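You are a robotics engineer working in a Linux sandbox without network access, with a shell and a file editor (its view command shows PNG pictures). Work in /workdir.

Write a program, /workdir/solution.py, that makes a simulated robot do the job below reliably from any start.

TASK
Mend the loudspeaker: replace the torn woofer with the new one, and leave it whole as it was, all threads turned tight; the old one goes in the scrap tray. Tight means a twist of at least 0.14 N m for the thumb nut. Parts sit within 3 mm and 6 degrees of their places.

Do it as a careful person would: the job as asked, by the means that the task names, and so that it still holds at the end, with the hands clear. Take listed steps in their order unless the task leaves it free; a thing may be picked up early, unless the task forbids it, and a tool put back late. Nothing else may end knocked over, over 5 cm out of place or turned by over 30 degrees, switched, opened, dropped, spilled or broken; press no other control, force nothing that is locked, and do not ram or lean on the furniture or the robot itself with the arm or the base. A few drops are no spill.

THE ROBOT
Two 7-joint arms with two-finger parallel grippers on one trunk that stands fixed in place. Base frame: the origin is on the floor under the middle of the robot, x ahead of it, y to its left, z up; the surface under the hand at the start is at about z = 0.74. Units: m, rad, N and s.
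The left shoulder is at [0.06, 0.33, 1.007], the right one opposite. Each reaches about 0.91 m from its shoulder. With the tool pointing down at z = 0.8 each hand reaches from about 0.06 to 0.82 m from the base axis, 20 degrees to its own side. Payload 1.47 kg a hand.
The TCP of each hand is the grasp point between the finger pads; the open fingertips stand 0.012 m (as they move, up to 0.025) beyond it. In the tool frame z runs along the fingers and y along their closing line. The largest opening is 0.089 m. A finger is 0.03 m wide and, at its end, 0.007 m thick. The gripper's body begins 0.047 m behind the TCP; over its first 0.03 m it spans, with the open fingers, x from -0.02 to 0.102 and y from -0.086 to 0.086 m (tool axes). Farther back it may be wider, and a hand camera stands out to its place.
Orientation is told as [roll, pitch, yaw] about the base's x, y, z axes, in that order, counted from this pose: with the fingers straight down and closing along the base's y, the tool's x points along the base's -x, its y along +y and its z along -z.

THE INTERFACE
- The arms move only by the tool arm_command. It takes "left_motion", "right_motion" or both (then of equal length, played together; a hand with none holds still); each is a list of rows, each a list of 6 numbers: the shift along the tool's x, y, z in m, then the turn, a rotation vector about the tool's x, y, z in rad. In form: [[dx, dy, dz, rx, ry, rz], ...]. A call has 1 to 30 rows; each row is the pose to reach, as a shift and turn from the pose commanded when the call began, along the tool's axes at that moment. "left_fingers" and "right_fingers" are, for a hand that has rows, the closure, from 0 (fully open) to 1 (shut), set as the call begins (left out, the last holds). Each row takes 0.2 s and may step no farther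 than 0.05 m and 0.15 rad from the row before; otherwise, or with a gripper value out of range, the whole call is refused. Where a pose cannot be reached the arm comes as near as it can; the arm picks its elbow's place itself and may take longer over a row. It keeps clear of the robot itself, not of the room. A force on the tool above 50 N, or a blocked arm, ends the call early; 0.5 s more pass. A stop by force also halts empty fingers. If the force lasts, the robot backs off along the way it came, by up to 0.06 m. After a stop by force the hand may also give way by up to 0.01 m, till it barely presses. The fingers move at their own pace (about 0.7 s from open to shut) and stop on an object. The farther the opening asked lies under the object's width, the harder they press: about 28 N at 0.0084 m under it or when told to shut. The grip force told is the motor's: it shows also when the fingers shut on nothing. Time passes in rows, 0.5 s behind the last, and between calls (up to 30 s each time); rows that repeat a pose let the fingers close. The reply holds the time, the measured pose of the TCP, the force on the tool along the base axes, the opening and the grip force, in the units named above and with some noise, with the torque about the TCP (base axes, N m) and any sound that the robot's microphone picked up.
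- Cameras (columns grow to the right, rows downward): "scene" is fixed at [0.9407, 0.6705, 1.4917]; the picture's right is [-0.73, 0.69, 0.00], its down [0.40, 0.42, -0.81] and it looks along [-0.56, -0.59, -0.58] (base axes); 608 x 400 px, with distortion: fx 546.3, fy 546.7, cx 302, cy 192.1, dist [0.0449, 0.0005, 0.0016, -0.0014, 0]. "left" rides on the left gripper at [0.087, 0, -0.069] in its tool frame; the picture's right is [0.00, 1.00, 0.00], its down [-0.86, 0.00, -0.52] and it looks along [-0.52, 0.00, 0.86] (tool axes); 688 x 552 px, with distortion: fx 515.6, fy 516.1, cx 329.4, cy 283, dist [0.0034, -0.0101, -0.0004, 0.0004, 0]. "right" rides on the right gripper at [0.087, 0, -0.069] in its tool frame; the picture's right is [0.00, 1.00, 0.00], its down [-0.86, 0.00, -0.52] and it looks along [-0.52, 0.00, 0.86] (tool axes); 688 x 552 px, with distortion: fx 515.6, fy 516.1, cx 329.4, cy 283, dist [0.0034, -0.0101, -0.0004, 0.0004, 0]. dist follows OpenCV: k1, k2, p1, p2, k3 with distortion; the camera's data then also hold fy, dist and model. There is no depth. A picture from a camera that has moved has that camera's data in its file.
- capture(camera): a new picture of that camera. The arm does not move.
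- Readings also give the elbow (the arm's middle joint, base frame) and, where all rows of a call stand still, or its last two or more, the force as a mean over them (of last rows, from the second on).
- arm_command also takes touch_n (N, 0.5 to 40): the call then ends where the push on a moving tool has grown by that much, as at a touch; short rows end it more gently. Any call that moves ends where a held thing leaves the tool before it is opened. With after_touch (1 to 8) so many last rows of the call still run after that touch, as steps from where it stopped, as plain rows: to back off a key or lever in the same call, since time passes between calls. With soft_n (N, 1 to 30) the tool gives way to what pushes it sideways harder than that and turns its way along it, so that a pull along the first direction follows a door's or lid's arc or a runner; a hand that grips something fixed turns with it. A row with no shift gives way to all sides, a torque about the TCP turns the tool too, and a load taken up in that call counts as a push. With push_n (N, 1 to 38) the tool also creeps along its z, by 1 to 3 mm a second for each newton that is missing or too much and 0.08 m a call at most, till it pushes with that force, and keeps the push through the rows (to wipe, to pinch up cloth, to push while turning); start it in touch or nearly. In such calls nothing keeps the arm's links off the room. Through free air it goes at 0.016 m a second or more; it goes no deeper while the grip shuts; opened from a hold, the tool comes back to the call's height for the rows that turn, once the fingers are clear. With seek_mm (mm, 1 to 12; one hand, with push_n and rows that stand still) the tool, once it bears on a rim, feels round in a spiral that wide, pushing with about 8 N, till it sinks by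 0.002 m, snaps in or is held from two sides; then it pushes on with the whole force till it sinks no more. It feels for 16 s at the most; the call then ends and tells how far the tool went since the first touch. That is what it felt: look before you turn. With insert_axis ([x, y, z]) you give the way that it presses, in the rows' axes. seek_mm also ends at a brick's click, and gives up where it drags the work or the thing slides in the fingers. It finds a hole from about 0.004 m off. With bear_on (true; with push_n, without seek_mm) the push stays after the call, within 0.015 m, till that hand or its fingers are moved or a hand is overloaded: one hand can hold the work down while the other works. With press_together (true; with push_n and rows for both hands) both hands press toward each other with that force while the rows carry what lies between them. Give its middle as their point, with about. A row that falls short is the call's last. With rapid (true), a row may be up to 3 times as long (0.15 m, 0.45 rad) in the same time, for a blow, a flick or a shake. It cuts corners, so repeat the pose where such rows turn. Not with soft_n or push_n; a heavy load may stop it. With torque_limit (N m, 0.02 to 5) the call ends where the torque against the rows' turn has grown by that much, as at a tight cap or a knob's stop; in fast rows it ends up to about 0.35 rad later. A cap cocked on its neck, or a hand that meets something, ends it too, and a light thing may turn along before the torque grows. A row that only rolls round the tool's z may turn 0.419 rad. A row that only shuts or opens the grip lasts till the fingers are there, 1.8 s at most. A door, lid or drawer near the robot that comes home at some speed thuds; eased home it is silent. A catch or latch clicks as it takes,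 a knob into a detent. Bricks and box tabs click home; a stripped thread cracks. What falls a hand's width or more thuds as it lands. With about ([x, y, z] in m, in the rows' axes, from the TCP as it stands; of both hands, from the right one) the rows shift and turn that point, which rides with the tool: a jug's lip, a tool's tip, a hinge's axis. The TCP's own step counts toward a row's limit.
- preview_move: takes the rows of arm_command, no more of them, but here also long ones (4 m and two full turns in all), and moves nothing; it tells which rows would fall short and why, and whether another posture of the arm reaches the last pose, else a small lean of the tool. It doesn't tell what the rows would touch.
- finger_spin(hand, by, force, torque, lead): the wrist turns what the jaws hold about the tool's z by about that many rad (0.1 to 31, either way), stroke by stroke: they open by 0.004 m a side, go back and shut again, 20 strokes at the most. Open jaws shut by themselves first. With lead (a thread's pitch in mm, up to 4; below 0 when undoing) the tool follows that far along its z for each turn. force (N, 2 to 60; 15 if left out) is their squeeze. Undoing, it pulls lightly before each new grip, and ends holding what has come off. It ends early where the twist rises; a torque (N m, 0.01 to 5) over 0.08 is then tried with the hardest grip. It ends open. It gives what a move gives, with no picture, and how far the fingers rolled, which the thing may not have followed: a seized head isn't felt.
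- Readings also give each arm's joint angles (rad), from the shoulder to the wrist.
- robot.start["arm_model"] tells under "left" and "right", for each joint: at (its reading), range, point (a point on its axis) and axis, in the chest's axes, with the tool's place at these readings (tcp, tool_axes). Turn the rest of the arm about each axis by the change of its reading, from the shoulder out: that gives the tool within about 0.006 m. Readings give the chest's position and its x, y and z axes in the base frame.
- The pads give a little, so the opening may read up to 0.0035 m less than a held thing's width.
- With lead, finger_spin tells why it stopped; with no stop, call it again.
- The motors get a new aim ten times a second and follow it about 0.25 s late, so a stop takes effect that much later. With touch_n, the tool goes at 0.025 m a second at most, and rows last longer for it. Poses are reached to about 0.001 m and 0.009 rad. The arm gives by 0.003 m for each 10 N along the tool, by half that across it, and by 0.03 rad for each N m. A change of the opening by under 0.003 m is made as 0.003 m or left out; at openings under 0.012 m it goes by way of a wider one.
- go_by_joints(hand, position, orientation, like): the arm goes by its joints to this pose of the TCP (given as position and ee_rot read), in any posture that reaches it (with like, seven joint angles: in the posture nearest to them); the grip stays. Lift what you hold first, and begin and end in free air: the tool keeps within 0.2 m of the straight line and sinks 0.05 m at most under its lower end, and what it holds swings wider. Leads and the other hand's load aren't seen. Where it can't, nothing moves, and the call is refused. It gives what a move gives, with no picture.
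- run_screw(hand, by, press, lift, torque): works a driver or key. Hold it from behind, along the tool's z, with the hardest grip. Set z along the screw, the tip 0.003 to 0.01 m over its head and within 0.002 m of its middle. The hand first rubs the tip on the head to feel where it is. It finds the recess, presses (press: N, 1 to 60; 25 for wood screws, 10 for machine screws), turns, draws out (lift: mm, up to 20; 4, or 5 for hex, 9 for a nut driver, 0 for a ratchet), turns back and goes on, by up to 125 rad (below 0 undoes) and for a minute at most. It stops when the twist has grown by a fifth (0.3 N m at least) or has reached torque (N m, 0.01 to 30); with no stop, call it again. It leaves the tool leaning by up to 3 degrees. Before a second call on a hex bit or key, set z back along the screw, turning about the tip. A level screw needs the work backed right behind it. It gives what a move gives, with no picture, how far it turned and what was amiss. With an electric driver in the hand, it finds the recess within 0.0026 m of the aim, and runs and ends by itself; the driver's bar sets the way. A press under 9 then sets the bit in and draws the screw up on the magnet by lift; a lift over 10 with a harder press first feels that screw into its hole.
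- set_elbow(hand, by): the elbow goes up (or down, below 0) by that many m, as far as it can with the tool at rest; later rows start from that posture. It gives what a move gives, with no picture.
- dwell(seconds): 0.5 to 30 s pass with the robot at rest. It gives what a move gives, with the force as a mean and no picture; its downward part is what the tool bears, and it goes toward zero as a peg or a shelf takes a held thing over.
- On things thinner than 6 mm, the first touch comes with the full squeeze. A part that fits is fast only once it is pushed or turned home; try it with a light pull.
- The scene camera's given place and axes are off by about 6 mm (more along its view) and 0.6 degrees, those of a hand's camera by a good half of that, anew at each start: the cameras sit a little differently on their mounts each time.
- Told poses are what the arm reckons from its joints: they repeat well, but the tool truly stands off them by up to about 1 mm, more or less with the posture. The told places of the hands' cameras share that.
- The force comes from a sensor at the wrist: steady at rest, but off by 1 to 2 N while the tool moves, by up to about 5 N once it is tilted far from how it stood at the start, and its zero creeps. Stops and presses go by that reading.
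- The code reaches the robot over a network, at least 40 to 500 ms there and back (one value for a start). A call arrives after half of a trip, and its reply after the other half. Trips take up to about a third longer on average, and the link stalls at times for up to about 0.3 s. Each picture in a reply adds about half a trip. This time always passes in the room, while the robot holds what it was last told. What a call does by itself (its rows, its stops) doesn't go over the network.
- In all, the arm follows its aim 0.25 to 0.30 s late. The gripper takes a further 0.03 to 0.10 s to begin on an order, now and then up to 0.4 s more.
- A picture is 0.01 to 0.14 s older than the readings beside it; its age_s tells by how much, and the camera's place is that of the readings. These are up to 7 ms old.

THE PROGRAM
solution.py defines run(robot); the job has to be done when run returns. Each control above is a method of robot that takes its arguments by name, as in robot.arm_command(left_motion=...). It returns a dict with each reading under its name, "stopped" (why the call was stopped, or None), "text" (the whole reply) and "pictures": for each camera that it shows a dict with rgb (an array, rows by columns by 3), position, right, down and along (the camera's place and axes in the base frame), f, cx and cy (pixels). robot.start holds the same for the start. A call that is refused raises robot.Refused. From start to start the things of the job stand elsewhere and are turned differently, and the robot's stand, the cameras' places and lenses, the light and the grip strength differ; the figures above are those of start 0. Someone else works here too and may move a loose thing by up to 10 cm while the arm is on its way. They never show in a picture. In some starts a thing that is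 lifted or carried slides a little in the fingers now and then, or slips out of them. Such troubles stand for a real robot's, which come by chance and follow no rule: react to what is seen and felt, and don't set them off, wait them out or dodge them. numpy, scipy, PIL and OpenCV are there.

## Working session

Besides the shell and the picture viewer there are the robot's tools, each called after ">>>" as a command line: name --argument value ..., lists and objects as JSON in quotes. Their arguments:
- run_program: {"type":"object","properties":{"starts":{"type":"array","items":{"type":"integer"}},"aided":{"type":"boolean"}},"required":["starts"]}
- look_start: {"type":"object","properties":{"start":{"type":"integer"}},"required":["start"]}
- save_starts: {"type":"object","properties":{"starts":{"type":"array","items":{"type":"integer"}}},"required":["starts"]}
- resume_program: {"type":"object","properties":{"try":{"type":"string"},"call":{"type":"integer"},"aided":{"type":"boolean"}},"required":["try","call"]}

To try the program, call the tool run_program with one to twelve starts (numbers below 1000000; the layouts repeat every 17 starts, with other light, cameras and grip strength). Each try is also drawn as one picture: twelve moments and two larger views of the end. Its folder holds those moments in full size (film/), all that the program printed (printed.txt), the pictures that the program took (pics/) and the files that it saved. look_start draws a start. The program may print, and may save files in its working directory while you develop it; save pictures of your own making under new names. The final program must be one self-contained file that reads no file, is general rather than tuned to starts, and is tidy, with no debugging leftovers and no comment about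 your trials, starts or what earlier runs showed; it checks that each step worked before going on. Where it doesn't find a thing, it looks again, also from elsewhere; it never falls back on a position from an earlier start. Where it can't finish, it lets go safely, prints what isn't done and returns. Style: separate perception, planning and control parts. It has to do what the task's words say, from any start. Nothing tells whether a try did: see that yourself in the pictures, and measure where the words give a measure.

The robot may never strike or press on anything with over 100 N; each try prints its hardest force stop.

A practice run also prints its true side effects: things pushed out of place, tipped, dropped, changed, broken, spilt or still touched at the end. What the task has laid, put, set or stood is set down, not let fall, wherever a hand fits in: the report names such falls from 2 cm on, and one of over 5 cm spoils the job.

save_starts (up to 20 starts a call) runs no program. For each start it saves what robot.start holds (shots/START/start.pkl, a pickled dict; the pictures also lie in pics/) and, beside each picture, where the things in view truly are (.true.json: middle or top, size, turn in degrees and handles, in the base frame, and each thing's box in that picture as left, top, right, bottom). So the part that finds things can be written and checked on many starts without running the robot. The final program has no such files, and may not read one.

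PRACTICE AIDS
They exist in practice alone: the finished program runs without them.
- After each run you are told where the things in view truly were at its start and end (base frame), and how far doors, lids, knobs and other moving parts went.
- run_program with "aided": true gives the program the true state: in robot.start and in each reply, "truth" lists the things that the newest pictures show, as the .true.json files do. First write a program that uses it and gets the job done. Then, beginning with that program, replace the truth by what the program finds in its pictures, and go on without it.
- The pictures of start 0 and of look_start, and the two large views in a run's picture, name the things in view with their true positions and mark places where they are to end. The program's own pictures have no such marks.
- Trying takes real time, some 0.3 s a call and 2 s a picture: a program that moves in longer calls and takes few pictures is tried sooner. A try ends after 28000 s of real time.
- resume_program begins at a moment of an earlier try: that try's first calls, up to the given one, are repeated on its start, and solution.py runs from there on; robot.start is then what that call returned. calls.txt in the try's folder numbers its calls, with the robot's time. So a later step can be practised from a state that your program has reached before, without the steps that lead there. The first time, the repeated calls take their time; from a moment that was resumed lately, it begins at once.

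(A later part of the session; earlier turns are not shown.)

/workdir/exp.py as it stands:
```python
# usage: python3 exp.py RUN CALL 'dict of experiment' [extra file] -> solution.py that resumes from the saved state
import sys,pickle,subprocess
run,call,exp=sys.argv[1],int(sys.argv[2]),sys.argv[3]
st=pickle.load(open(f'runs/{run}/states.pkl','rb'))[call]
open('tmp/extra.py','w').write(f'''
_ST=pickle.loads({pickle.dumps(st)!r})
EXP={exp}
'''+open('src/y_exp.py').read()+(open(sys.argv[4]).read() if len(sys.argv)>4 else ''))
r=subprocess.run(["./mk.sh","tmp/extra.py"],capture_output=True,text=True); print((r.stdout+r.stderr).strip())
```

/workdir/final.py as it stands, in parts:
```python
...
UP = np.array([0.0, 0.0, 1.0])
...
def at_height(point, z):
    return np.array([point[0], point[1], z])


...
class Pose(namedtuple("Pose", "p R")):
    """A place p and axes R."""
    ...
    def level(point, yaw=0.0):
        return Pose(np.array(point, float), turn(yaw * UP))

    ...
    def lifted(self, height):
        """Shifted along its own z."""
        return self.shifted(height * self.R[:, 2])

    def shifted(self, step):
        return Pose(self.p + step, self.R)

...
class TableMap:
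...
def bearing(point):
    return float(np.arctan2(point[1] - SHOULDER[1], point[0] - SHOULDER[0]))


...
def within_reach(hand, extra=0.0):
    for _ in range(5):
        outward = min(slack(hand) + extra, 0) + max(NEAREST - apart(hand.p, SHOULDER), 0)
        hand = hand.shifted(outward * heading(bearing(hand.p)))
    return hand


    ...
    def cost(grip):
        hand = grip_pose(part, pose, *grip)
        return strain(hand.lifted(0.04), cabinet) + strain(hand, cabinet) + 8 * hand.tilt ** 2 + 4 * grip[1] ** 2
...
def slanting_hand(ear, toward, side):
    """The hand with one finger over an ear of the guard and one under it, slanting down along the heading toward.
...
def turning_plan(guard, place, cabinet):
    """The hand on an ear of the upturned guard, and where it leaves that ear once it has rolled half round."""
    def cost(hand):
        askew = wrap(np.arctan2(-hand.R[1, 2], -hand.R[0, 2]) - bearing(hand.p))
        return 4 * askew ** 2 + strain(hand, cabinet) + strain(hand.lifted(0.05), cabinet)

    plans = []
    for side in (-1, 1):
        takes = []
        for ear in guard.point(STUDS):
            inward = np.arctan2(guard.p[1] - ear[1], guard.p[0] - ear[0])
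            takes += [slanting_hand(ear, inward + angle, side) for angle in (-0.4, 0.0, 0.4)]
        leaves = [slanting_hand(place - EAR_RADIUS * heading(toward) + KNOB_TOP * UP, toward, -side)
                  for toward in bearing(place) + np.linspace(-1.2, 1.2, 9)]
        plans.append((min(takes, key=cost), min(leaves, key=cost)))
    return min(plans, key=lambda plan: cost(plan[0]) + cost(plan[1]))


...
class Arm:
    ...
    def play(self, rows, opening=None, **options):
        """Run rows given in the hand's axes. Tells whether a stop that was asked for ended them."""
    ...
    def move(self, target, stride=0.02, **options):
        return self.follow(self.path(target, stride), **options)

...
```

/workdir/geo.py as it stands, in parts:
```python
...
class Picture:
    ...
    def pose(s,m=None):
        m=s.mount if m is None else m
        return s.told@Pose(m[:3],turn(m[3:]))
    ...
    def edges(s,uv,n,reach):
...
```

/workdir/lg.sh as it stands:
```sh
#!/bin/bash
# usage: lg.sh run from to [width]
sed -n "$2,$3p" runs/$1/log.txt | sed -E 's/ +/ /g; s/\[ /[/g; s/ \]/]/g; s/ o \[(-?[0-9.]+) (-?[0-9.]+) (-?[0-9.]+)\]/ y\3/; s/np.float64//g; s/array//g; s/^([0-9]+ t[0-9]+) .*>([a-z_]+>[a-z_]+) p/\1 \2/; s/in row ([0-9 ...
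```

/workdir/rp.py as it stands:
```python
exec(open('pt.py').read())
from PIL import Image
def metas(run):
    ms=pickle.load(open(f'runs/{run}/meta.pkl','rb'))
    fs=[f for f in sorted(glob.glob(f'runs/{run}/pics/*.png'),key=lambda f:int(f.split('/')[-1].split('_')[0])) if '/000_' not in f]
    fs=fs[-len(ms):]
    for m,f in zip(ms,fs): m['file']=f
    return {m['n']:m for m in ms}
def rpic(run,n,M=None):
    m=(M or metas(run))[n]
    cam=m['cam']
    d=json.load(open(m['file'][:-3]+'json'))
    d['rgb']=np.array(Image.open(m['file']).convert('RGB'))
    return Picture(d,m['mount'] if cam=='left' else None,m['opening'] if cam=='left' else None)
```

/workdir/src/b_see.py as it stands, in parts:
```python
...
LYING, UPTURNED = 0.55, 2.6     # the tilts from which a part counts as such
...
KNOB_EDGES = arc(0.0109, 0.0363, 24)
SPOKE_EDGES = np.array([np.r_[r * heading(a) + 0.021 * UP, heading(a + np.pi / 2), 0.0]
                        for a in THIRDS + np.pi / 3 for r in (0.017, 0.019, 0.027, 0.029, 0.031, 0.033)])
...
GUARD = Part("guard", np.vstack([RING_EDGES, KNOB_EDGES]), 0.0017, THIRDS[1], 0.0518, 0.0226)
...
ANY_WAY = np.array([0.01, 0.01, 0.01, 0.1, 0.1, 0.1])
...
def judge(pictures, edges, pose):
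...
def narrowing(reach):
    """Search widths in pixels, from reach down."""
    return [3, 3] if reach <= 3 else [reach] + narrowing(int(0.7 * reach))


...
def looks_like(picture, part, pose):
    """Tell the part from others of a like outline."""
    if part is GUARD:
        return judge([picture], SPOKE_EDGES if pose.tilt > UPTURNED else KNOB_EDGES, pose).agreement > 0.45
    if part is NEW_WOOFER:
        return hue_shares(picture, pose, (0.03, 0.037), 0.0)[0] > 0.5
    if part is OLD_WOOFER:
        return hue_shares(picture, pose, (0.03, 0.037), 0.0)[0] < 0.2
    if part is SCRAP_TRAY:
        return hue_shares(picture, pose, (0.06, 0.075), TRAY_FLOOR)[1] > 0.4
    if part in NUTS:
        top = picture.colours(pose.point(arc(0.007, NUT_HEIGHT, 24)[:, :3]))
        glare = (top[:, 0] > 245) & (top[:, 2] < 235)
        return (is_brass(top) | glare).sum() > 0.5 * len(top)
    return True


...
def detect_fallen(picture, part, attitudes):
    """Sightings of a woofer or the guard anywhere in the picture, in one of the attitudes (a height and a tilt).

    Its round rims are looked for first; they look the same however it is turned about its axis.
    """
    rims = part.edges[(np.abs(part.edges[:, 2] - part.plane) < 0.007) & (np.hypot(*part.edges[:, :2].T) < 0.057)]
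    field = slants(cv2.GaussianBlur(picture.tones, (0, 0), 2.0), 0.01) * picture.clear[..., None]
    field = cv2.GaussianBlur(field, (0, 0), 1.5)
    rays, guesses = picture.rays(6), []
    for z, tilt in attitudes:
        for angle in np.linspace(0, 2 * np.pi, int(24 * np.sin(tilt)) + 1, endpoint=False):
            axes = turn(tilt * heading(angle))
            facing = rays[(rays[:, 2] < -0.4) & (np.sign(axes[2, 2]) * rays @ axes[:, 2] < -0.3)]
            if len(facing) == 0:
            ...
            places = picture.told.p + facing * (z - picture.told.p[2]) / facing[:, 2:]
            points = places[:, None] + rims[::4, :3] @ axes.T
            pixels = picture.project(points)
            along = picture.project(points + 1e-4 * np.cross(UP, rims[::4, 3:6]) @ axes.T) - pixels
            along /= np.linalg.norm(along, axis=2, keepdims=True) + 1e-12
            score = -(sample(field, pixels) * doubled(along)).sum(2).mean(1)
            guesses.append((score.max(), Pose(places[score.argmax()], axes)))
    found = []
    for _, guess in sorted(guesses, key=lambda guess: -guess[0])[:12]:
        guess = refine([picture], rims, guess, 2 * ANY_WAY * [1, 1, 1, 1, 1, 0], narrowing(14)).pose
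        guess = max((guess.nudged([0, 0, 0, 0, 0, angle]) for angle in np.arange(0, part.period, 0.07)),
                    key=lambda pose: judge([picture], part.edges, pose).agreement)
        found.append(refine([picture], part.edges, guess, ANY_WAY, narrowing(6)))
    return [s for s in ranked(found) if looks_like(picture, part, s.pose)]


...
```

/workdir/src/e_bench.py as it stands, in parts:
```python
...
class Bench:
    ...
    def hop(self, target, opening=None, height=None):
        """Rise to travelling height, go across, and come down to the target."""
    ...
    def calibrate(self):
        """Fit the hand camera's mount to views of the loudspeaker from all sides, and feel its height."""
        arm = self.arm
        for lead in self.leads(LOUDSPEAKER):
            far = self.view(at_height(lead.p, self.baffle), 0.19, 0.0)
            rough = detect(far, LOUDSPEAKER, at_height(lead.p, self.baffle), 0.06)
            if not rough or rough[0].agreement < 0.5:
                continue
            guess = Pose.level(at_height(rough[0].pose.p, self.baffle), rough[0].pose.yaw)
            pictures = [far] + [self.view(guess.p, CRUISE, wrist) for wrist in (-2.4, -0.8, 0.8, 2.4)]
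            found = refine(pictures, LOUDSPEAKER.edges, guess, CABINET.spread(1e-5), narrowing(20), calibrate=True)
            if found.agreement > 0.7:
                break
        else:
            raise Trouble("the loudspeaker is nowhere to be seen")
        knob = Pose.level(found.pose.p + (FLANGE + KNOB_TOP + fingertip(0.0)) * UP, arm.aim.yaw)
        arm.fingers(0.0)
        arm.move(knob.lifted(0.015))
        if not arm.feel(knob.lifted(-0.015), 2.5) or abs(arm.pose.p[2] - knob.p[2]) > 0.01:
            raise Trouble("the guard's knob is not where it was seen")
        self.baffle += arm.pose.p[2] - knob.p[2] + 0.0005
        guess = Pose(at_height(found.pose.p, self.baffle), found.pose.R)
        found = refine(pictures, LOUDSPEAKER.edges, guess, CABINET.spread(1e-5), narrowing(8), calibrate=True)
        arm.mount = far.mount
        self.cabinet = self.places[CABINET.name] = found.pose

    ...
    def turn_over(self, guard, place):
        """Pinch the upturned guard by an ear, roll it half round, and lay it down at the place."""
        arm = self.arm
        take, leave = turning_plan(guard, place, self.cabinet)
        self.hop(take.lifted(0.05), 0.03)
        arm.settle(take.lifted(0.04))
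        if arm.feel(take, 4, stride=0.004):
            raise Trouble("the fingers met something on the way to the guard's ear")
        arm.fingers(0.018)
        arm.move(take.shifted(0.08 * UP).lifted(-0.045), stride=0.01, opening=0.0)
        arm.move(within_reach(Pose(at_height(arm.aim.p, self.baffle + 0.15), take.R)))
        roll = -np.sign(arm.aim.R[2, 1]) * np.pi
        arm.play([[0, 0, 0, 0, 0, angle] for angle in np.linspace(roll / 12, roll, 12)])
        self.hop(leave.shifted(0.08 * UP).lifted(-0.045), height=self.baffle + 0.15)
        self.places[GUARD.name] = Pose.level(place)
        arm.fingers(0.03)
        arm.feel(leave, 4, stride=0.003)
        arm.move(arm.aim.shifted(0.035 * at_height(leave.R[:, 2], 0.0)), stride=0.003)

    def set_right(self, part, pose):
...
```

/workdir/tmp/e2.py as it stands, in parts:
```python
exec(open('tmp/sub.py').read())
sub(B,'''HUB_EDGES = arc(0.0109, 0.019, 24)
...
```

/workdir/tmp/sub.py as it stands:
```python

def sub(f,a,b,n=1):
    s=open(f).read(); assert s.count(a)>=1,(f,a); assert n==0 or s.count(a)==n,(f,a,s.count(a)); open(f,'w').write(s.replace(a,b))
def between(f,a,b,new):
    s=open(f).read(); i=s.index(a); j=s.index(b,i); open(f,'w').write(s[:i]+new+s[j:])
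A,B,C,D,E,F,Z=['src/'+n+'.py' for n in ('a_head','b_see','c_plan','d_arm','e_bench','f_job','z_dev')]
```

```bash
cd /workdir; cat > tmp/e3.py <<'EOF'
exec(open('tmp/sub.py').read())
sub(B,"rims = part.edges[(np.abs(part.edges[:, 2] - part.plane) < 0.007) & (np.hypot(*part.edges[:, :2].T) < 0.057)]","rims = part.edges[np.hypot(part.edges[:, 0], part.edges[:, 1]) < 0.0566]")
sub(B,"-guess[0])[:12]","-guess[0])[:20]")
sub(B,"guess, 2 * ANY_WAY * [1, 1, 1, 1, 1, 0], narrowing(14))","guess, 2 * ANY_WAY * [1, 1, 1, 1, 1, 0], narrowing(10))")
EOF
python3 tmp/e3.py; (python3 tmp/u2.py 013_start56 014_start56 015_start56 022_start56 > tmp/a.txt 2>&1 &  python3 tmp/u2.py 017_start56 018_start56 019_start56 020_start56 > tmp/b.txt 2>&1; wait); cat tmp/a.txt tmp/b.txt
```

```text
013_start56 60 left a 0.92 sh 1.00 tilt 8/9 z 0.872 err [-0.  0.  0.] hub 0.93 11.7 s
013_start56 63 left a 0.89 sh 1.00 tilt 9/9 z 0.872 err [-0. -0. -0.] hub 0.75 10.3 s
013_start56 65 scene a 0.90 sh 1.00 tilt 8/9 z 0.873 err [6. 8. 1.] hub 0.30 5.8 s
013_start56 71 left a 0.52 sh 0.62 tilt 73/9 z 0.790 err [  3. -86. -88.] hub -0.68 10.0 s
013_start56 73 left a 0.95 sh 1.00 tilt 8/9 z 0.873 err [-0.  0.  1.] hub 0.93 12.7 s
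013_start56 75 left a 0.68 sh 1.00 tilt 41/9 z 0.766 err [-221. -335. -114.] hub 0.10 13.3 s
014_start56 31 left a 0.94 sh 1.00 tilt 10/10 z 0.860 err [-0.  0. -0.] hub 0.85 11.8 s
014_start56 34 left a 0.45 sh 1.00 tilt 7/10 z 0.737 err [ -61.  -30. -125.] hub -0.08 11.1 s
014_start56 36 scene a 0.89 sh 0.90 tilt 10/10 z 0.867 err [ 7. 11.  6.] hub 0.36 6.5 s
014_start56 38 left a 0.87 sh 0.90 tilt 10/10 z 0.860 err [-1.  2. -0.] hub 0.88 10.7 s
014_start56 40 left a 0.91 sh 0.88 tilt 10/10 z 0.861 err [-0.  0.  0.] hub 0.80 12.4 s
014_start56 42 left a 0.73 sh 1.00 tilt 22/10 z 0.767 err [-255. -390.  -97.] hub -0.09 12.3 s
015_start56 31 left a 0.69 sh 1.00 tilt 16/180 z 0.783 err [-105. -309.   41.] hub -0.22 10.2 s
015_start56 34 left a 0.88 sh 0.97 tilt 180/180 z 0.777 err [-0. -0.  1.] hub 0.66 11.1 s
015_start56 36 scene a 0.73 sh 1.00 tilt 53/180 z 0.757 err [-139. -306.    5.] hub -0.61 7.1 s
015_start56 38 left a 0.88 sh 1.00 tilt 180/180 z 0.778 err [-0.  0.  1.] hub 0.87 9.8 s
022_start56 12 left a 0.62 sh 1.00 tilt 19/180 z 0.759 err [-257. -213.   18.] hub -0.44 10.0 s
022_start56 16 left a 0.86 sh 1.00 tilt 179/180 z 0.778 err [-1. -0.  1.] hub 0.63 10.7 s
022_start56 24 left a 0.49 sh 1.00 tilt 50/180 z 0.763 err [-19.   5.  22.] hub 0.49 11.9 s
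022_start56 26 left a 0.70 sh 1.00 tilt 11/180 z 0.788 err [-250. -161.   49.] hub -0.23 12.4 s
022_start56 48 left a 0.63 sh 1.00 tilt 21/180 z 0.766 err [-257. -211.   27.] hub -0.31 13.0 s
022_start56 52 left a 0.86 sh 1.00 tilt 179/180 z 0.778 err [-1. -0.  1.] hub 0.80 11.5 s
017_start56 66 left none
017_start56 69 left a 0.60 sh 1.00 tilt 71/70 z 0.810 err [11. -2. 19.] hub 0.19 10.8 s
017_start56 71 scene none
017_start56 73 left none
017_start56 75 left none
017_start56 77 left none
018_start56 35 left a 0.86 sh 0.70 tilt 70/68 z 0.793 err [-0.  1.  0.] hub 0.75 12.4 s
018_start56 38 left none
018_start56 40 scene a 0.85 sh 0.95 tilt 69/68 z 0.793 err [ 5.  9. -0.] hub 0.19 7.8 s
018_start56 42 left a 0.93 sh 1.00 tilt 69/68 z 0.792 err [ 1.  1. -1.] hub 0.21 14.0 s
018_start56 49 left none
018_start56 51 left none
019_start56 33 left none
019_start56 36 left none
019_start56 38 scene a 0.85 sh 1.00 tilt 69/68 z 0.795 err [5. 9. 2.] hub 0.48 6.3 s
019_start56 40 left a 0.94 sh 1.00 tilt 68/68 z 0.793 err [ 0. -0. -0.] hub 0.10 12.6 s
019_start56 47 left none
019_start56 49 left none
020_start56 35 left a 0.97 sh 1.00 tilt 18/18 z 0.926 err [0. 0. 0.] hub -0.10 14.4 s
020_start56 41 left a 0.94 sh 1.00 tilt 18/18 z 0.926 err [ 0. -0.  0.] hub -0.24 12.0 s
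020_start56 43 scene a 0.94 sh 1.00 tilt 21/18 z 0.929 err [7. 8. 4.] hub -0.33 6.6 s
020_start56 54 left a 0.97 sh 0.57 tilt 17/18 z 0.926 err [0. 2. 1.] hub 0.00 11.6 s
020_start56 61 left a 0.97 sh 0.69 tilt 18/18 z 0.927 err [0. 0. 1.] hub -0.15 14.2 s
020_start56 67 left none
```

```bash
cd /workdir; cat > tmp/e3.py <<'EOF'
exec(open('tmp/sub.py').read())
sub(B,'''        return judge([picture], SPOKE_EDGES if pose.tilt > UPTURNED else KNOB_EDGES, pose).agreement > 0.45
''','''        spokes, knob = (judge([picture], edges, pose).agreement for edges in (SPOKE_EDGES, KNOB_EDGES))
        return spokes > 0.45 if pose.tilt > UPTURNED else spokes > 0.15 and knob > 0.45
''')
EOF
python3 tmp/e3.py; python3 exp.py 016_start56 22 "dict(passes=4,steps=1)"
```

```text
1597 ../final.py
```

>>> resume_program --try "016_start56" --call 358 --aided true

```text
start 56: the program ran to its end; ended at 954 s after 80 calls; force stops 0; side effects: none; picture: runs/023_start56/film.png
truly, at the start (base frame, m): speaker cabinet middle [0.61, 0.088, 0.807], turned -76.0 degrees; new woofer middle [0.428, 0.401, 0.781], turned -74.0 degrees; wire guard middle [0.602, 0.122, 0.884], turned -76.0 degrees; thumb nut middle [0.614, 0.068, 0.877], turned -76.0 degrees; thumb nut middle [0.645, 0.172, 0.877], turned -76.0 degrees; thumb nut middle [0.54, 0.147, 0.877], turned -76.0 degrees; torn woofer middle [0.602, 0.122, 0.843], turned -76.0 degrees; scrap tray top [0.391, -0.197, 0.744], turned -128.0 degrees; scrap tray middle [0.391, -0.197, 0.752], turned -128.0 degrees; blue spares tray middle [0.426, 0.408, 0.746], turned -74.0 degrees
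truly, at the end (base frame, m): speaker cabinet middle [0.61, 0.088, 0.807], turned -77.0 degrees; new woofer middle [0.602, 0.122, 0.843], turned -77.0 degrees; wire guard middle [0.602, 0.121, 0.884], turned -77.0 degrees; thumb nut middle [0.657, 0.061, 0.871], turned 135.0 degrees; thumb nut middle [0.641, 0.202, 0.871], turned -36.0 degrees; thumb nut middle [0.53, 0.176, 0.871], turned -28.0 degrees; torn woofer middle [0.397, -0.202, 0.781], turned -60.0 degrees; scrap tray top [0.391, -0.197, 0.744], turned -128.0 degrees; blue spares tray middle [0.426, 0.408, 0.746], turned -74.0 degrees; scrap tray middle [0.391, -0.197, 0.752], turned -128.0 degrees
done: fitting the guard
```

```bash
cd /workdir; ./lg.sh 023_start56 22 110 200 | grep -v nut_on_stud
```

```text
13 t771 survey>view [0.6861 0.2371 1.0827] y-3.103 F [0.2 -0.1 0.8] Mz -0.03 w 0.0888 q7 0.22 es 0.01 
14 pic fit>find>leads>survey>view
 # detect_fallen []
15 t791 survey>view [0.6382 0.1971 1.0822] y1.081 F [-0.3 0.1 0.4] Mz -0.02 w 0.0888 q7 -1.717 es 0.03 
16 pic fit>find>leads>survey>view
 # detect_fallen [(([0.8673, 0.2662, 0.7784]), 3.13, 0.86)]
17 t806 two_views>view [0.7366 0.2552 0.9807] y0.764 F [-0.3 -0.2 0.6] Mz -0.03 w 0.0888 q7 -2.161 es 0.02 
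18 pic fit>find>two_views>view
19 t812 two_views>view [0.7386 0.2823 0.9813] y-2.452 F [0.2 -0.2 1.1] Mz -0.03 w 0.0888 q7 0.759 es 0.00 
20 t816 two_views>view [0.7398 0.2985 0.9806] y-0.918 F [0.4 0.1 0.3] Mz -0.03 w 0.0888 q7 2.217 es -0.01 
21 pic fit>find>two_views>view
 # recognise ('guard', 'p [0.8672 0.266 0.7776] y -32.9 tilt 179.9 | err mm [-0.5 -0. 38.1] true yaw 87.0 tilt 180', 0.88)
22 t820 survey>view [0.626 0.3129 1.0823] y-0.923 F [-0.2 -0.1 0.8] Mz -0.02 w 0.0888 q7 2.215 es -0.01 
23 pic fit>set_right>free_place>survey>view
 # free_place [0.7153 0.339 0.7399]
24 t826 set_right>turn_over [0.7254 0.2286 0.9999] y2.983 F [-1.1 0.2 0.1] Mz -0.14 w 0.0296 q7 0.182 es -0.07 
25 t828 set_right>turn_over [0.7837 0.2038 0.9815] y2.445 F [0. -1.1 -0.6] Mz 0.03 w 0.0296 q7 0.023 es -0.05 
26 t834 turn_over>feel [0.7835 0.204 0.8726] y2.445 F [-0.4 -0.6 -0.5] Mz -0.04 w 0.0296 q7 0.194 es -0.06 
27 t836 turn_over>feel [0.7836 0.204 0.8189] y2.445 F [0. -1.1 -0.6] Mz 0.03 w 0.0296 q7 0.278 es -0.06 
28 t838 turn_over>settle [0.7876 0.2089 0.8098] y2.445 F [0.2 -0.3 -0.9] Mz -0.01 w 0.0296 q7 0.286 es -0.06 
29 t839 turn_over>settle [0.7877 0.2086 0.811] y2.445 F [0.1 -0.5 -0.9] Mz -0.02 w 0.0296 q7 0.284 es -0.06 
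30 t840 turn_over>settle [0.7885 0.2096 0.8109] y2.437 F [0.1 -0.5 -1.2] Mz -0.01 w 0.0296 q7 0.272 es -0.06 
31 t841 turn_over>settle [0.7884 0.2097 0.8108] y2.445 F [0.4 -0.4 -1.1] Mz 0.01 w 0.0296 q7 0.286 es -0.06 
32 t844 turn_over>feel [0.8075 0.2325 0.7838] y2.445 F [0.3 -0.5 -0.5] Mz 0.01 w 0.0296 q7 0.26 es -0.06 
33 t845 turn_over>fingers [0.8075 0.2322 0.7842] y2.445 F [0.21 -0.49 -0.29] Mz 0.02 w 0.0176 q7 0.26 es -0.06 
34 t848 set_right>turn_over [0.8286 0.2574 0.8348] y2.445 F [0.3 -0.5 -0.7] Mz 0.0 w 0.0021 q7 0.133 es -0.05 
35 t850 set_right>turn_over [0.8282 0.257 1.0125] y2.443 F [-0.3 -0.4 -1.] Mz -0.04 w 0.0021 q7 -0.157 es -0.05 
36 t854 set_right>turn_over [0.8286 0.2569 1.0124] y-0.702 F [0. -0.6 -1.2] Mz 0.01 w 0.0021 q7 2.901 es -0.07 
37 t856 set_right>turn_over [0.6809 0.3487 1.0125] y-1.855 F [2.1 -1.2 -0.6] Mz 0.01 w 0.0021 q7 0.778 es 0.06 
38 t862 turn_over>feel [0.6805 0.3483 0.9033] y-1.855 F [1.8 -0.9 -0.6] Mz 0.0 w 0.0021 q7 0.7 es 0.11 
39 t865 turn_over>feel [0.681 0.3495 0.8338] y-1.855 F [2.4 -0.7 -1.2] Mz -0.05 w 0.0021 q7 0.634 es 0.13 
40 t867 turn_over>fingers [0.681 0.3494 0.8339] y-1.855 F [2.21 -0.72 -0.99] Mz -0.03 w 0.03 q7 0.634 es 0.13 
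41 t872 turn_over>feel [0.6488 0.3586 0.7839] y-1.855 F [1.8 -1.2 -0.3] Mz 0.03 w 0.03 q7 0.595 es 0.16 
42 t874 set_right>turn_over [0.6243 0.3662 0.7838] y-1.855 F [2.1 -0.9 -0.6] Mz -0.01 w 0.03 q7 0.599 es 0.17 
-- pass after call 42
43 t877 mend_posture p [0.6231 0.365 0.9799] y-1.855 F [2. -1.2 -0.4] Mz 0.01 w 0.03 q7 0.85 es 0.10 
44 t881 mend_posture p [0.3993 0.3592 1.2002] y-3.052 F [0.1 -0.1 0.5] Mz -0.01 w 0.0888 q7 0.386 es 0.12 
45 t885 mend_posture p [0.3997 0.36 1.2003] y-3.054 F [0.1 0. 0.8] Mz -0.03 w 0.0888 q7 -0.002 es -0.00 
46 t889 two_views>view [0.601 0.1338 0.9809] y1.485 F [0. 0.4 0.9] Mz -0.03 w 0.0888 q7 -1.262 es 0.01 
47 pic fit>look_at_cabinet>find>two_views>view
48 t894 two_views>view [0.5981 0.1262 0.9807] y-2.199 F [0.2 0. 0.9] Mz -0.02 w 0.0888 q7 1.276 es -0.01 
49 pic fit>look_at_cabinet>find>two_views>view
 # recognise ('cabinet', 'p [0.6003 0.1287 0.862] y -76.3 tilt 0.0 | err mm [-0.3 -0.3 -0.] true yaw -77.0 tilt 0', 0.96)
 # cabinet_exactly ('p [0.6 0.1288 0.8619] y -76.3 tilt 0.0 | err mm [-0.5 -0.1 -0.1] true yaw -77.0 tilt 0', ([-0.3, 0.1, 0.]))
50 t901 two_views>view [0.7277 0.3871 0.98] y-1.827 F [-0.2 -0.1 1.1] Mz -0.02 w 0.0888 q7 1.162 es -0.01 
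51 pic fit>find>two_views>view
52 t906 two_views>view [0.7292 0.29 0.9803] y1.855 F [-0.2 -0.3 0.9] Mz -0.02 w 0.0888 q7 -1.176 es 0.01 
53 pic fit>find>two_views>view
 # recognise ('guard', 'p [0.732 0.3668 0.7396] y 72.6 tilt 0.1 | err mm [-0.3 -0.4 0.1] true yaw -48.0 tilt 0', 0.94)
54 t910 pick>close_on [0.7317 0.3661 0.9801] y2.318 F [-0.4 0. 1.3] Mz -0.01 w 0.0336 q7 -0.852 es 0.01 
55 t915 close_on>feel [0.7318 0.366 0.8702] y2.316 F [-0.1 0.1 1.1] Mz -0.01 w 0.0336 q7 -0.845 es 0.01 
56 t917 close_on>feel [0.7324 0.3661 0.8318] y2.316 F [-0.2 0. 1.] Mz -0.01 w 0.0336 q7 -0.841 es 0.01 
57 pic fit>pick>close_on
58 t919 close_on>settle [0.7314 0.3677 0.8168] y2.316 F [0.2 0. 1.1] Mz -0.02 w 0.0336 q7 -0.843 es 0.01 
59 t921 close_on>settle [0.7314 0.3678 0.8156] y2.316 F [-0.3 0.1 1.] Mz -0.01 w 0.0336 q7 -0.843 es 0.01 
60 t922 close_on>settle [0.7318 0.3667 0.8158] y2.307 F [0.3 -0.2 1.] Mz -0.03 w 0.0336 q7 -0.853 es 0.01 
61 t924 close_on>feel [0.7317 0.3663 0.7909] y2.307 F [-0.4 -0.2 1.1] Mz -0.01 w 0.0336 q7 -0.852 es 0.01 
62 t925 close_on>settle [0.7314 0.3671 0.792] y2.316 F [-0.4 -0.1 0.8] Mz -0.01 w 0.0336 q7 -0.84 es 0.01 
63 t927 grip>fingers [0.7313 0.367 0.7918] y2.316 F [-0.44 -0.21 0.82] Mz -0.01 w 0.0229 q7 -0.84 es 0.01 
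 # close_on ('guard', 'moved', ([-0.2, 0.2, 0.]))
64 pic fit>pick
 # pose_in_hand ('guard', 'p [0.7315 0.3665 0.7394] y -47.4 tilt 0.3 | err mm [0.2 0.3 -1.1] true yaw -48.0 tilt 0', 'a 0.81', 'change', ([0.2, -0.2, -0.2]), (0.3))
65 t929 pick>feel [0.7319 0.3673 0.8079] y2.316 F [0. -0.2 0.7] Mz -0.03 w 0.0229 q7 -0.841 es 0.01 
66 t931 seat>carry [0.7315 0.3669 0.9449] y2.314 F [-0.1 0.3 0.8] Mz -0.02 w 0.0229 q7 -0.852 es 0.01 
67 t934 seat>carry [0.6005 0.1284 0.9439] y1.815 F [-0.1 -0.2 0.7] Mz -0.03 w 0.0229 q7 -0.89 es 0.02 
68 pic fit>seat>carry>check_hold
 # pose_in_hand ('guard', 'p [0.6005 0.1283 0.8909] y -76.1 tilt 1.0 | err mm [0.2 0.5 -0.6] true yaw -76.0 tilt 0', 'a 0.85', 'change', ([-0.2, -0. , -0.6]), (0.5))
 # check_hold False
69 t936 seat>feel [0.6006 0.1284 0.9305] y1.817 F [-0.2 0.2 0.6] Mz -0.02 w 0.0229 q7 -0.887 es 0.02 
70 pic fit>seat>check_hold
 # pose_in_hand ('guard', 'p [0.6008 0.1288 0.878] y -76.1 tilt 1.0 | err mm [-0.5 1. -0.5] true yaw -76.0 tilt 0', 'a 0.84', 'change', ([-0.6, 0.4, -0.2]), (0.5))
 # check_hold False
71 t938 seat>settle [0.6004 0.1296 0.9318] y1.815 F [-0.1 0.1 0.9] Mz -0.03 w 0.0229 q7 -0.888 es 0.02 
72 t939 seat>settle [0.5996 0.129 0.9312] y1.808 F [0. 0. 0.5] Mz -0.03 w 0.0229 q7 -0.901 es 0.02 
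73 t943 seat>feel [0.6001 0.129 0.9181] y1.808 F [-0.3 0. 1.9] Mz 0.0 w 0.0229 q7 -0.895 es 0.02 STOP row 17 (left hand): the force on the tool changed by as muc 
74 t944 let_go>fingers [0.5997 0.1297 0.9181] y1.808 F [-0.05 0.01 1.18] Mz -0.02 w 0.0332 q7 -0.897 es 0.02 
75 t945 seat>let_go [0.5991 0.1289 0.9533] y1.808 F [0. 0.3 0.4] Mz -0.03 w 0.0332 q7 -0.904 es 0.02 
-- pass after call 75
76 t946 two_views>view [0.5996 0.1293 0.9801] y1.808 F [-0.2 -0.1 0.5] Mz -0.02 w 0.0332 q7 -0.908 es 0.02 
77 t948 two_views>view [0.5994 0.1325 0.9797] y1.489 F [0. 0. 1.] Mz -0.02 w 0.0888 q7 -1.222 es 0.02 
78 pic fit>look_at_cabinet>find>two_views>view
79 t953 two_views>view [0.597 0.1258 0.9795] y-2.197 F [-0.2 -0.5 0.3] Mz -0.03 w 0.0888 q7 1.307 es 0.00 
80 pic fit>look_at_cabinet>find>two_views>view
 # recognise ('cabinet', 'p [0.6001 0.1289 0.8617] y -76.4 tilt 0.0 | err mm [-0.4 -0. -0.3] true yaw -77.0 tilt 0', 0.95)
```

View /workdir/runs/023_start56/film.png

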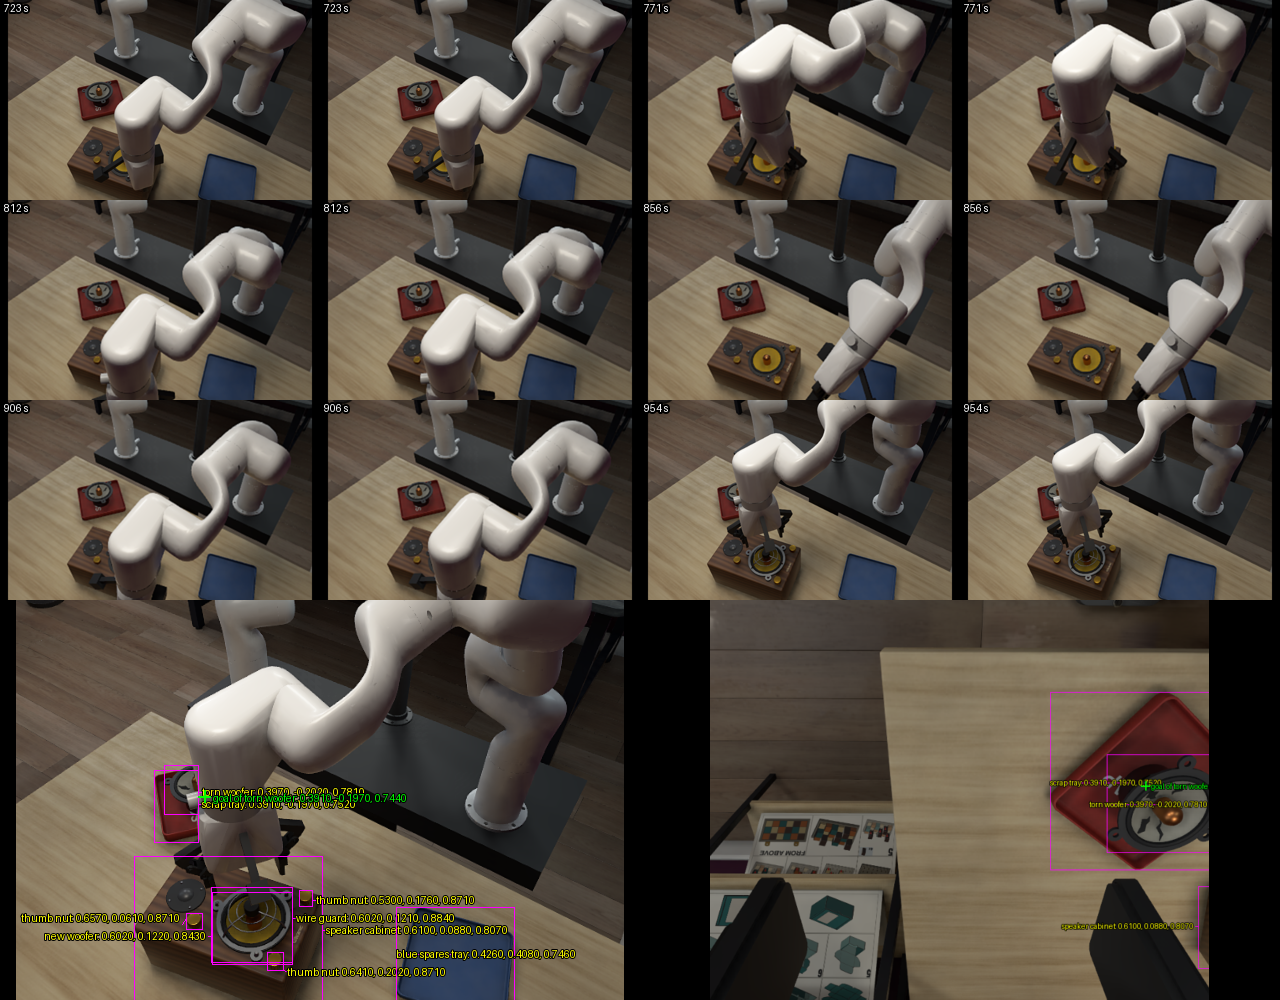

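```bash
cd /workdir; cat > tmp/e3.py <<'EOF'
exec(open('tmp/sub.py').read())
sub(E,'''        arm.move(within_reach(Pose(at_height(arm.aim.p, self.baffle + 0.15), take.R)))
        roll = -np.sign(arm.aim.R[2, 1]) * np.pi
        arm.play([[0, 0, 0, 0, 0, angle] for angle in np.linspace(roll / 12, roll, 12)])
        self.hop(leave.shifted(0.08 * UP).lifted(-0.045), height=self.baffle + 0.15)
        self.places[GUARD.name] = Pose.level(place)
''','''        self.places[GUARD.name] = Pose.level(place)
        self.hop(slanting_hand(at_height(place, high), bearing(place), side), height=high)
        arm.play([[0, 0, 0, 0, 0, -side * np.pi * share] for share in np.arange(1, 13) / 12])
        self.hop(leave.shifted(0.08 * UP).lifted(-0.045), height=high)
''')
sub(E,'''        arm = self.arm
        take, leave = turning_plan''','''        arm, high = self.arm, self.baffle + 0.15
        side, take, leave = turning_plan''')
sub(C,"plans.append((min(takes","plans.append((side, min(takes")
sub(C,"cost(plan[0]) + cost(plan[1])","cost(plan[1]) + cost(plan[2])")
sub(C,'''"""The hand on an ear of the upturned guard, and where it leaves that ear once it has rolled half round."""''','''"""The camera's side, the hand on an ear of the upturned guard, and its pose where it leaves that ear."""''')
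EOF
python3 tmp/e3.py; python3 exp.py 015_start56 24 "dict(passes=4,steps=1)"
```

```text
1596 ../final.py
```

>>> resume_program --try "015_start56" --call 360 --aided true

```text
start 56: the program ran to its end; ended at 946 s after 78 calls; force stops 0; side effects: none; picture: runs/024_start56/film.png
truly, at the start (base frame, m): speaker cabinet middle [0.61, 0.088, 0.807], turned -76.0 degrees; new woofer middle [0.428, 0.401, 0.781], turned -74.0 degrees; wire guard middle [0.602, 0.122, 0.884], turned -76.0 degrees; thumb nut middle [0.614, 0.068, 0.877], turned -76.0 degrees; thumb nut middle [0.645, 0.172, 0.877], turned -76.0 degrees; thumb nut middle [0.54, 0.147, 0.877], turned -76.0 degrees; torn woofer middle [0.602, 0.122, 0.843], turned -76.0 degrees; scrap tray top [0.391, -0.197, 0.744], turned -128.0 degrees; scrap tray middle [0.391, -0.197, 0.752], turned -128.0 degrees; blue spares tray middle [0.426, 0.408, 0.746], turned -74.0 degrees
truly, at the end (base frame, m): speaker cabinet middle [0.61, 0.088, 0.807], turned -77.0 degrees; new woofer middle [0.602, 0.122, 0.843], turned -77.0 degrees; wire guard middle [0.602, 0.122, 0.884], turned -76.0 degrees; thumb nut middle [0.657, 0.061, 0.871], turned 135.0 degrees; thumb nut middle [0.641, 0.203, 0.871], turned -36.0 degrees; thumb nut middle [0.53, 0.176, 0.871], turned -28.0 degrees; torn woofer middle [0.397, -0.202, 0.781], turned -60.0 degrees; scrap tray top [0.391, -0.197, 0.744], turned -128.0 degrees; blue spares tray middle [0.426, 0.408, 0.746], turned -74.0 degrees; scrap tray middle [0.391, -0.197, 0.752], turned -128.0 degrees
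done: fitting the guard
```

```bash
cd /workdir; ./lg.sh 024_start56 14 75 170 | grep -v "nut_on_stud\|pic"; python3 exp.py 018_start56 24 "dict(passes=4,steps=1)"
```

```text
6 t746 survey>view [0.6056 0.2083 1.0819] y-1.121 F [-0.4 0.3 0.7] Mz -0.03 w 0.0888 q7 2.215 es -0.01 
 # detect_fallen []
8 t763 survey>view [0.6647 0.1678 1.0821] y3.063 F [-0.2 0.4 0.4] Mz -0.02 w 0.0888 q7 0.222 es 0.01 
 # detect_fallen []
10 t780 survey>view [0.5997 0.1364 1.0818] y0.965 F [-0.1 0.2 0.1] Mz -0.03 w 0.0888 q7 -1.71 es 0.04 
 # detect_fallen [(([0.7081, 0.401 , 0.7767]), 3.14, 0.89)]
12 t798 two_views>view [0.7212 0.3694 0.9792] y1.948 F [-0.6 0.1 0.6] Mz -0.03 w 0.0888 q7 -1.176 es 0.02 
14 t803 two_views>view [0.7145 0.4345 0.9803] y-1.733 F [-0.5 -0.3 1.1] Mz -0.03 w 0.0888 q7 1.201 es -0.01 
 # recognise ('guard', 'p [0.7082 0.4007 0.7775] y -76.2 tilt 179.7 | err mm [0.3 -0.4 38.] true yaw 44.0 tilt 180', 0.88)
16 t807 survey>view [0.626 0.312 1.0826] y-0.93 F [-0.3 -0.3 1.] Mz -0.02 w 0.0888 q7 2.185 es -0.02 
18 t811 survey>view [0.6914 0.2834 1.0818] y-3.028 F [-0.6 0.3 0.7] Mz -0.03 w 0.0888 q7 0.195 es 0.00 
20 t816 survey>view [0.634 0.2408 1.0818] y1.152 F [-0.4 0.1 0.8] Mz -0.02 w 0.0888 q7 -1.754 es 0.02 
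 # free_place [0.5903 0.5239 0.7399]
22 t822 set_right>turn_over [0.6136 0.3795 1.0072] y-2.73 F [1. -0.8 -0.1] Mz -0.08 w 0.0296 q7 -0.168 es 0.03 
23 t824 set_right>turn_over [0.6059 0.4311 0.9796] y-1.857 F [1.6 -0.8 -0.6] Mz 0.0 w 0.0296 q7 -0.045 es 0.00 
24 t829 turn_over>feel [0.6062 0.4301 0.8714] y-1.859 F [2. -0.8 -0.1] Mz -0.03 w 0.0296 q7 -0.6 es 0.01 
25 t832 turn_over>feel [0.606 0.4304 0.8174] y-1.859 F [2. -1.2 -0.5] Mz 0.02 w 0.0296 q7 -0.85 es 0.02 
26 t833 turn_over>settle [0.6135 0.4276 0.8112] y-1.85 F [1.8 -0.9 0.1] Mz 0.0 w 0.0296 q7 -0.871 es 0.02 
27 t834 turn_over>settle [0.6122 0.4286 0.8107] y-1.85 F [1.9 -0.9 -0.2] Mz -0.01 w 0.0296 q7 -0.873 es 0.02 
28 t835 turn_over>settle [0.613 0.4278 0.8109] y-1.85 F [2. -0.9 -0.4] Mz -0.02 w 0.0296 q7 -0.873 es 0.02 
29 t836 turn_over>settle [0.613 0.4279 0.8108] y-1.85 F [1.9 -0.8 -0.3] Mz -0.02 w 0.0296 q7 -0.873 es 0.02 
30 t839 turn_over>feel [0.6421 0.4203 0.7839] y-1.85 F [1.9 -1.2 -0.1] Mz 0.02 w 0.0296 q7 -0.923 es 0.02 
31 t840 turn_over>fingers [0.642 0.4202 0.7838] y-1.85 F [1.76 -1.23 -0.19] Mz 0.03 w 0.0176 q7 -0.901 es 0.02 
32 t842 set_right>turn_over [0.6738 0.4111 0.8341] y-1.85 F [2.4 -1.4 -1.] Mz 0.03 w 0.0021 q7 -0.644 es 0.02 
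33 t845 set_right>turn_over [0.6742 0.4115 1.0108] y-1.85 F [2.2 -0.9 -1.] Mz -0.02 w 0.0021 q7 0.236 es 0.00 
34 t846 set_right>turn_over [0.5841 0.5227 1.0181] y-1.22 F [1. -0.8 -1.] Mz 0.05 w 0.0021 q7 1.429 es -0.01 
35 t850 set_right>turn_over [0.5837 0.5232 1.0179] y1.922 F [1. -0.9 -1.1] Mz 0.08 w 0.0021 q7 -1.271 es 0.02 
36 t851 set_right>turn_over [0.5626 0.5031 1.0115] y2.223 F [0.5 -0.8 -1.2] Mz 0.06 w 0.0021 q7 -0.291 es -0.00 
37 t856 turn_over>feel [0.5623 0.5029 0.903] y2.222 F [0.7 -0.6 -0.9] Mz 0.05 w 0.0021 q7 0.52 es 0.00 
38 t860 turn_over>feel [0.5622 0.5023 0.8336] y2.222 F [0.8 -0.7 -0.9] Mz 0.07 w 0.0021 q7 0.89 es 0.01 
39 t861 turn_over>fingers [0.5622 0.5026 0.8334] y2.222 F [0.95 -0.68 -0.66] Mz 0.1 w 0.03 q7 0.89 es 0.01 
40 t866 turn_over>feel [0.5349 0.4823 0.7829] y2.222 F [0.6 -0.9 -0.7] Mz 0.07 w 0.03 q7 1.1 es 0.01 
41 t869 set_right>turn_over [0.5147 0.4659 0.7833] y2.222 F [1.1 -0.6 -0.7] Mz 0.07 w 0.03 q7 1.126 es 0.01 
-- pass after call 41
42 t872 two_views>view [0.5145 0.467 0.9793] y2.222 F [0.2 -0.7 -0.6] Mz 0.02 w 0.03 q7 -0.066 es -0.01 
43 t876 two_views>view [0.5986 0.1268 0.9805] y-2.199 F [-0.1 -0.3 0.4] Mz -0.02 w 0.0888 q7 1.4 es 0.03 
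45 t881 two_views>view [0.6013 0.1338 0.9803] y1.483 F [-0.2 -0.1 1.3] Mz -0.02 w 0.0888 q7 -1.1 es 0.07 
 # recognise ('cabinet', 'p [0.6003 0.1286 0.8619] y -76.4 tilt 0.0 | err mm [-0.2 -0.3 -0.1] true yaw -77.0 tilt 0', 0.94)
 # cabinet_exactly ('p [0.6003 0.1288 0.8619] y -76.4 tilt 0.0 | err mm [-0.2 -0.1 -0.1] true yaw -77.0 tilt 0', ([-0. , 0.1, 0.]))
47 t888 two_views>view [0.6204 0.483 0.9796] y2.194 F [0. -0.4 0.9] Mz -0.02 w 0.0888 q7 -1.08 es 0.04 
49 t893 two_views>view [0.5873 0.5749 0.9798] y-1.491 F [0.2 -0.1 0.9] Mz -0.01 w 0.0888 q7 1.243 es 0.01 
 # recognise ('guard', 'p [0.5967 0.5258 0.739] y 97.2 tilt 0.1 | err mm [0.2 0. -0.5] true yaw -23.0 tilt 0', 0.94)
52 t905 close_on>feel [0.5971 0.5258 0.8696] y2.747 F [-0.3 -0.1 1.] Mz -0.02 w 0.0336 q7 -0.597 es 0.04 
53 t907 close_on>feel [0.5969 0.5266 0.8303] y2.746 F [-0.3 0.3 0.6] Mz -0.02 w 0.0336 q7 -0.579 es 0.05 
55 t908 close_on>settle [0.5966 0.5257 0.8158] y2.747 F [0.2 -0.3 0.7] Mz -0.02 w 0.0336 q7 -0.571 es 0.05 
1596 ../final.py
```

>>> resume_program --try "018_start56" --call 327 --aided true

```text
start 56: the program ran to its end; ended at 855 s after 81 calls; force stops 0; side effects: none; picture: runs/025_start56/film.png
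truly, at the start (base frame, m): speaker cabinet middle [0.61, 0.088, 0.807], turned -76.0 degrees; new woofer middle [0.428, 0.401, 0.781], turned -74.0 degrees; wire guard middle [0.602, 0.122, 0.884], turned -76.0 degrees; thumb nut middle [0.614, 0.068, 0.877], turned -76.0 degrees; thumb nut middle [0.645, 0.172, 0.877], turned -76.0 degrees; thumb nut middle [0.54, 0.147, 0.877], turned -76.0 degrees; torn woofer middle [0.602, 0.122, 0.843], turned -76.0 degrees; scrap tray top [0.391, -0.197, 0.744], turned -128.0 degrees; scrap tray middle [0.391, -0.197, 0.752], turned -128.0 degrees; blue spares tray middle [0.426, 0.408, 0.746], turned -74.0 degrees
truly, at the end (base frame, m): speaker cabinet middle [0.61, 0.088, 0.807], turned -77.0 degrees; new woofer middle [0.602, 0.121, 0.843], turned -77.0 degrees; thumb nut middle [0.657, 0.061, 0.871], turned 135.0 degrees; thumb nut middle [0.641, 0.202, 0.871], turned -36.0 degrees; thumb nut middle [0.53, 0.176, 0.871], turned -28.0 degrees; torn woofer middle [0.397, -0.202, 0.781], turned -60.0 degrees; scrap tray top [0.391, -0.197, 0.744], turned -128.0 degrees; blue spares tray middle [0.426, 0.408, 0.746], turned -74.0 degrees; scrap tray middle [0.391, -0.197, 0.752], turned -128.0 degrees
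done: fitting the new woofer
```

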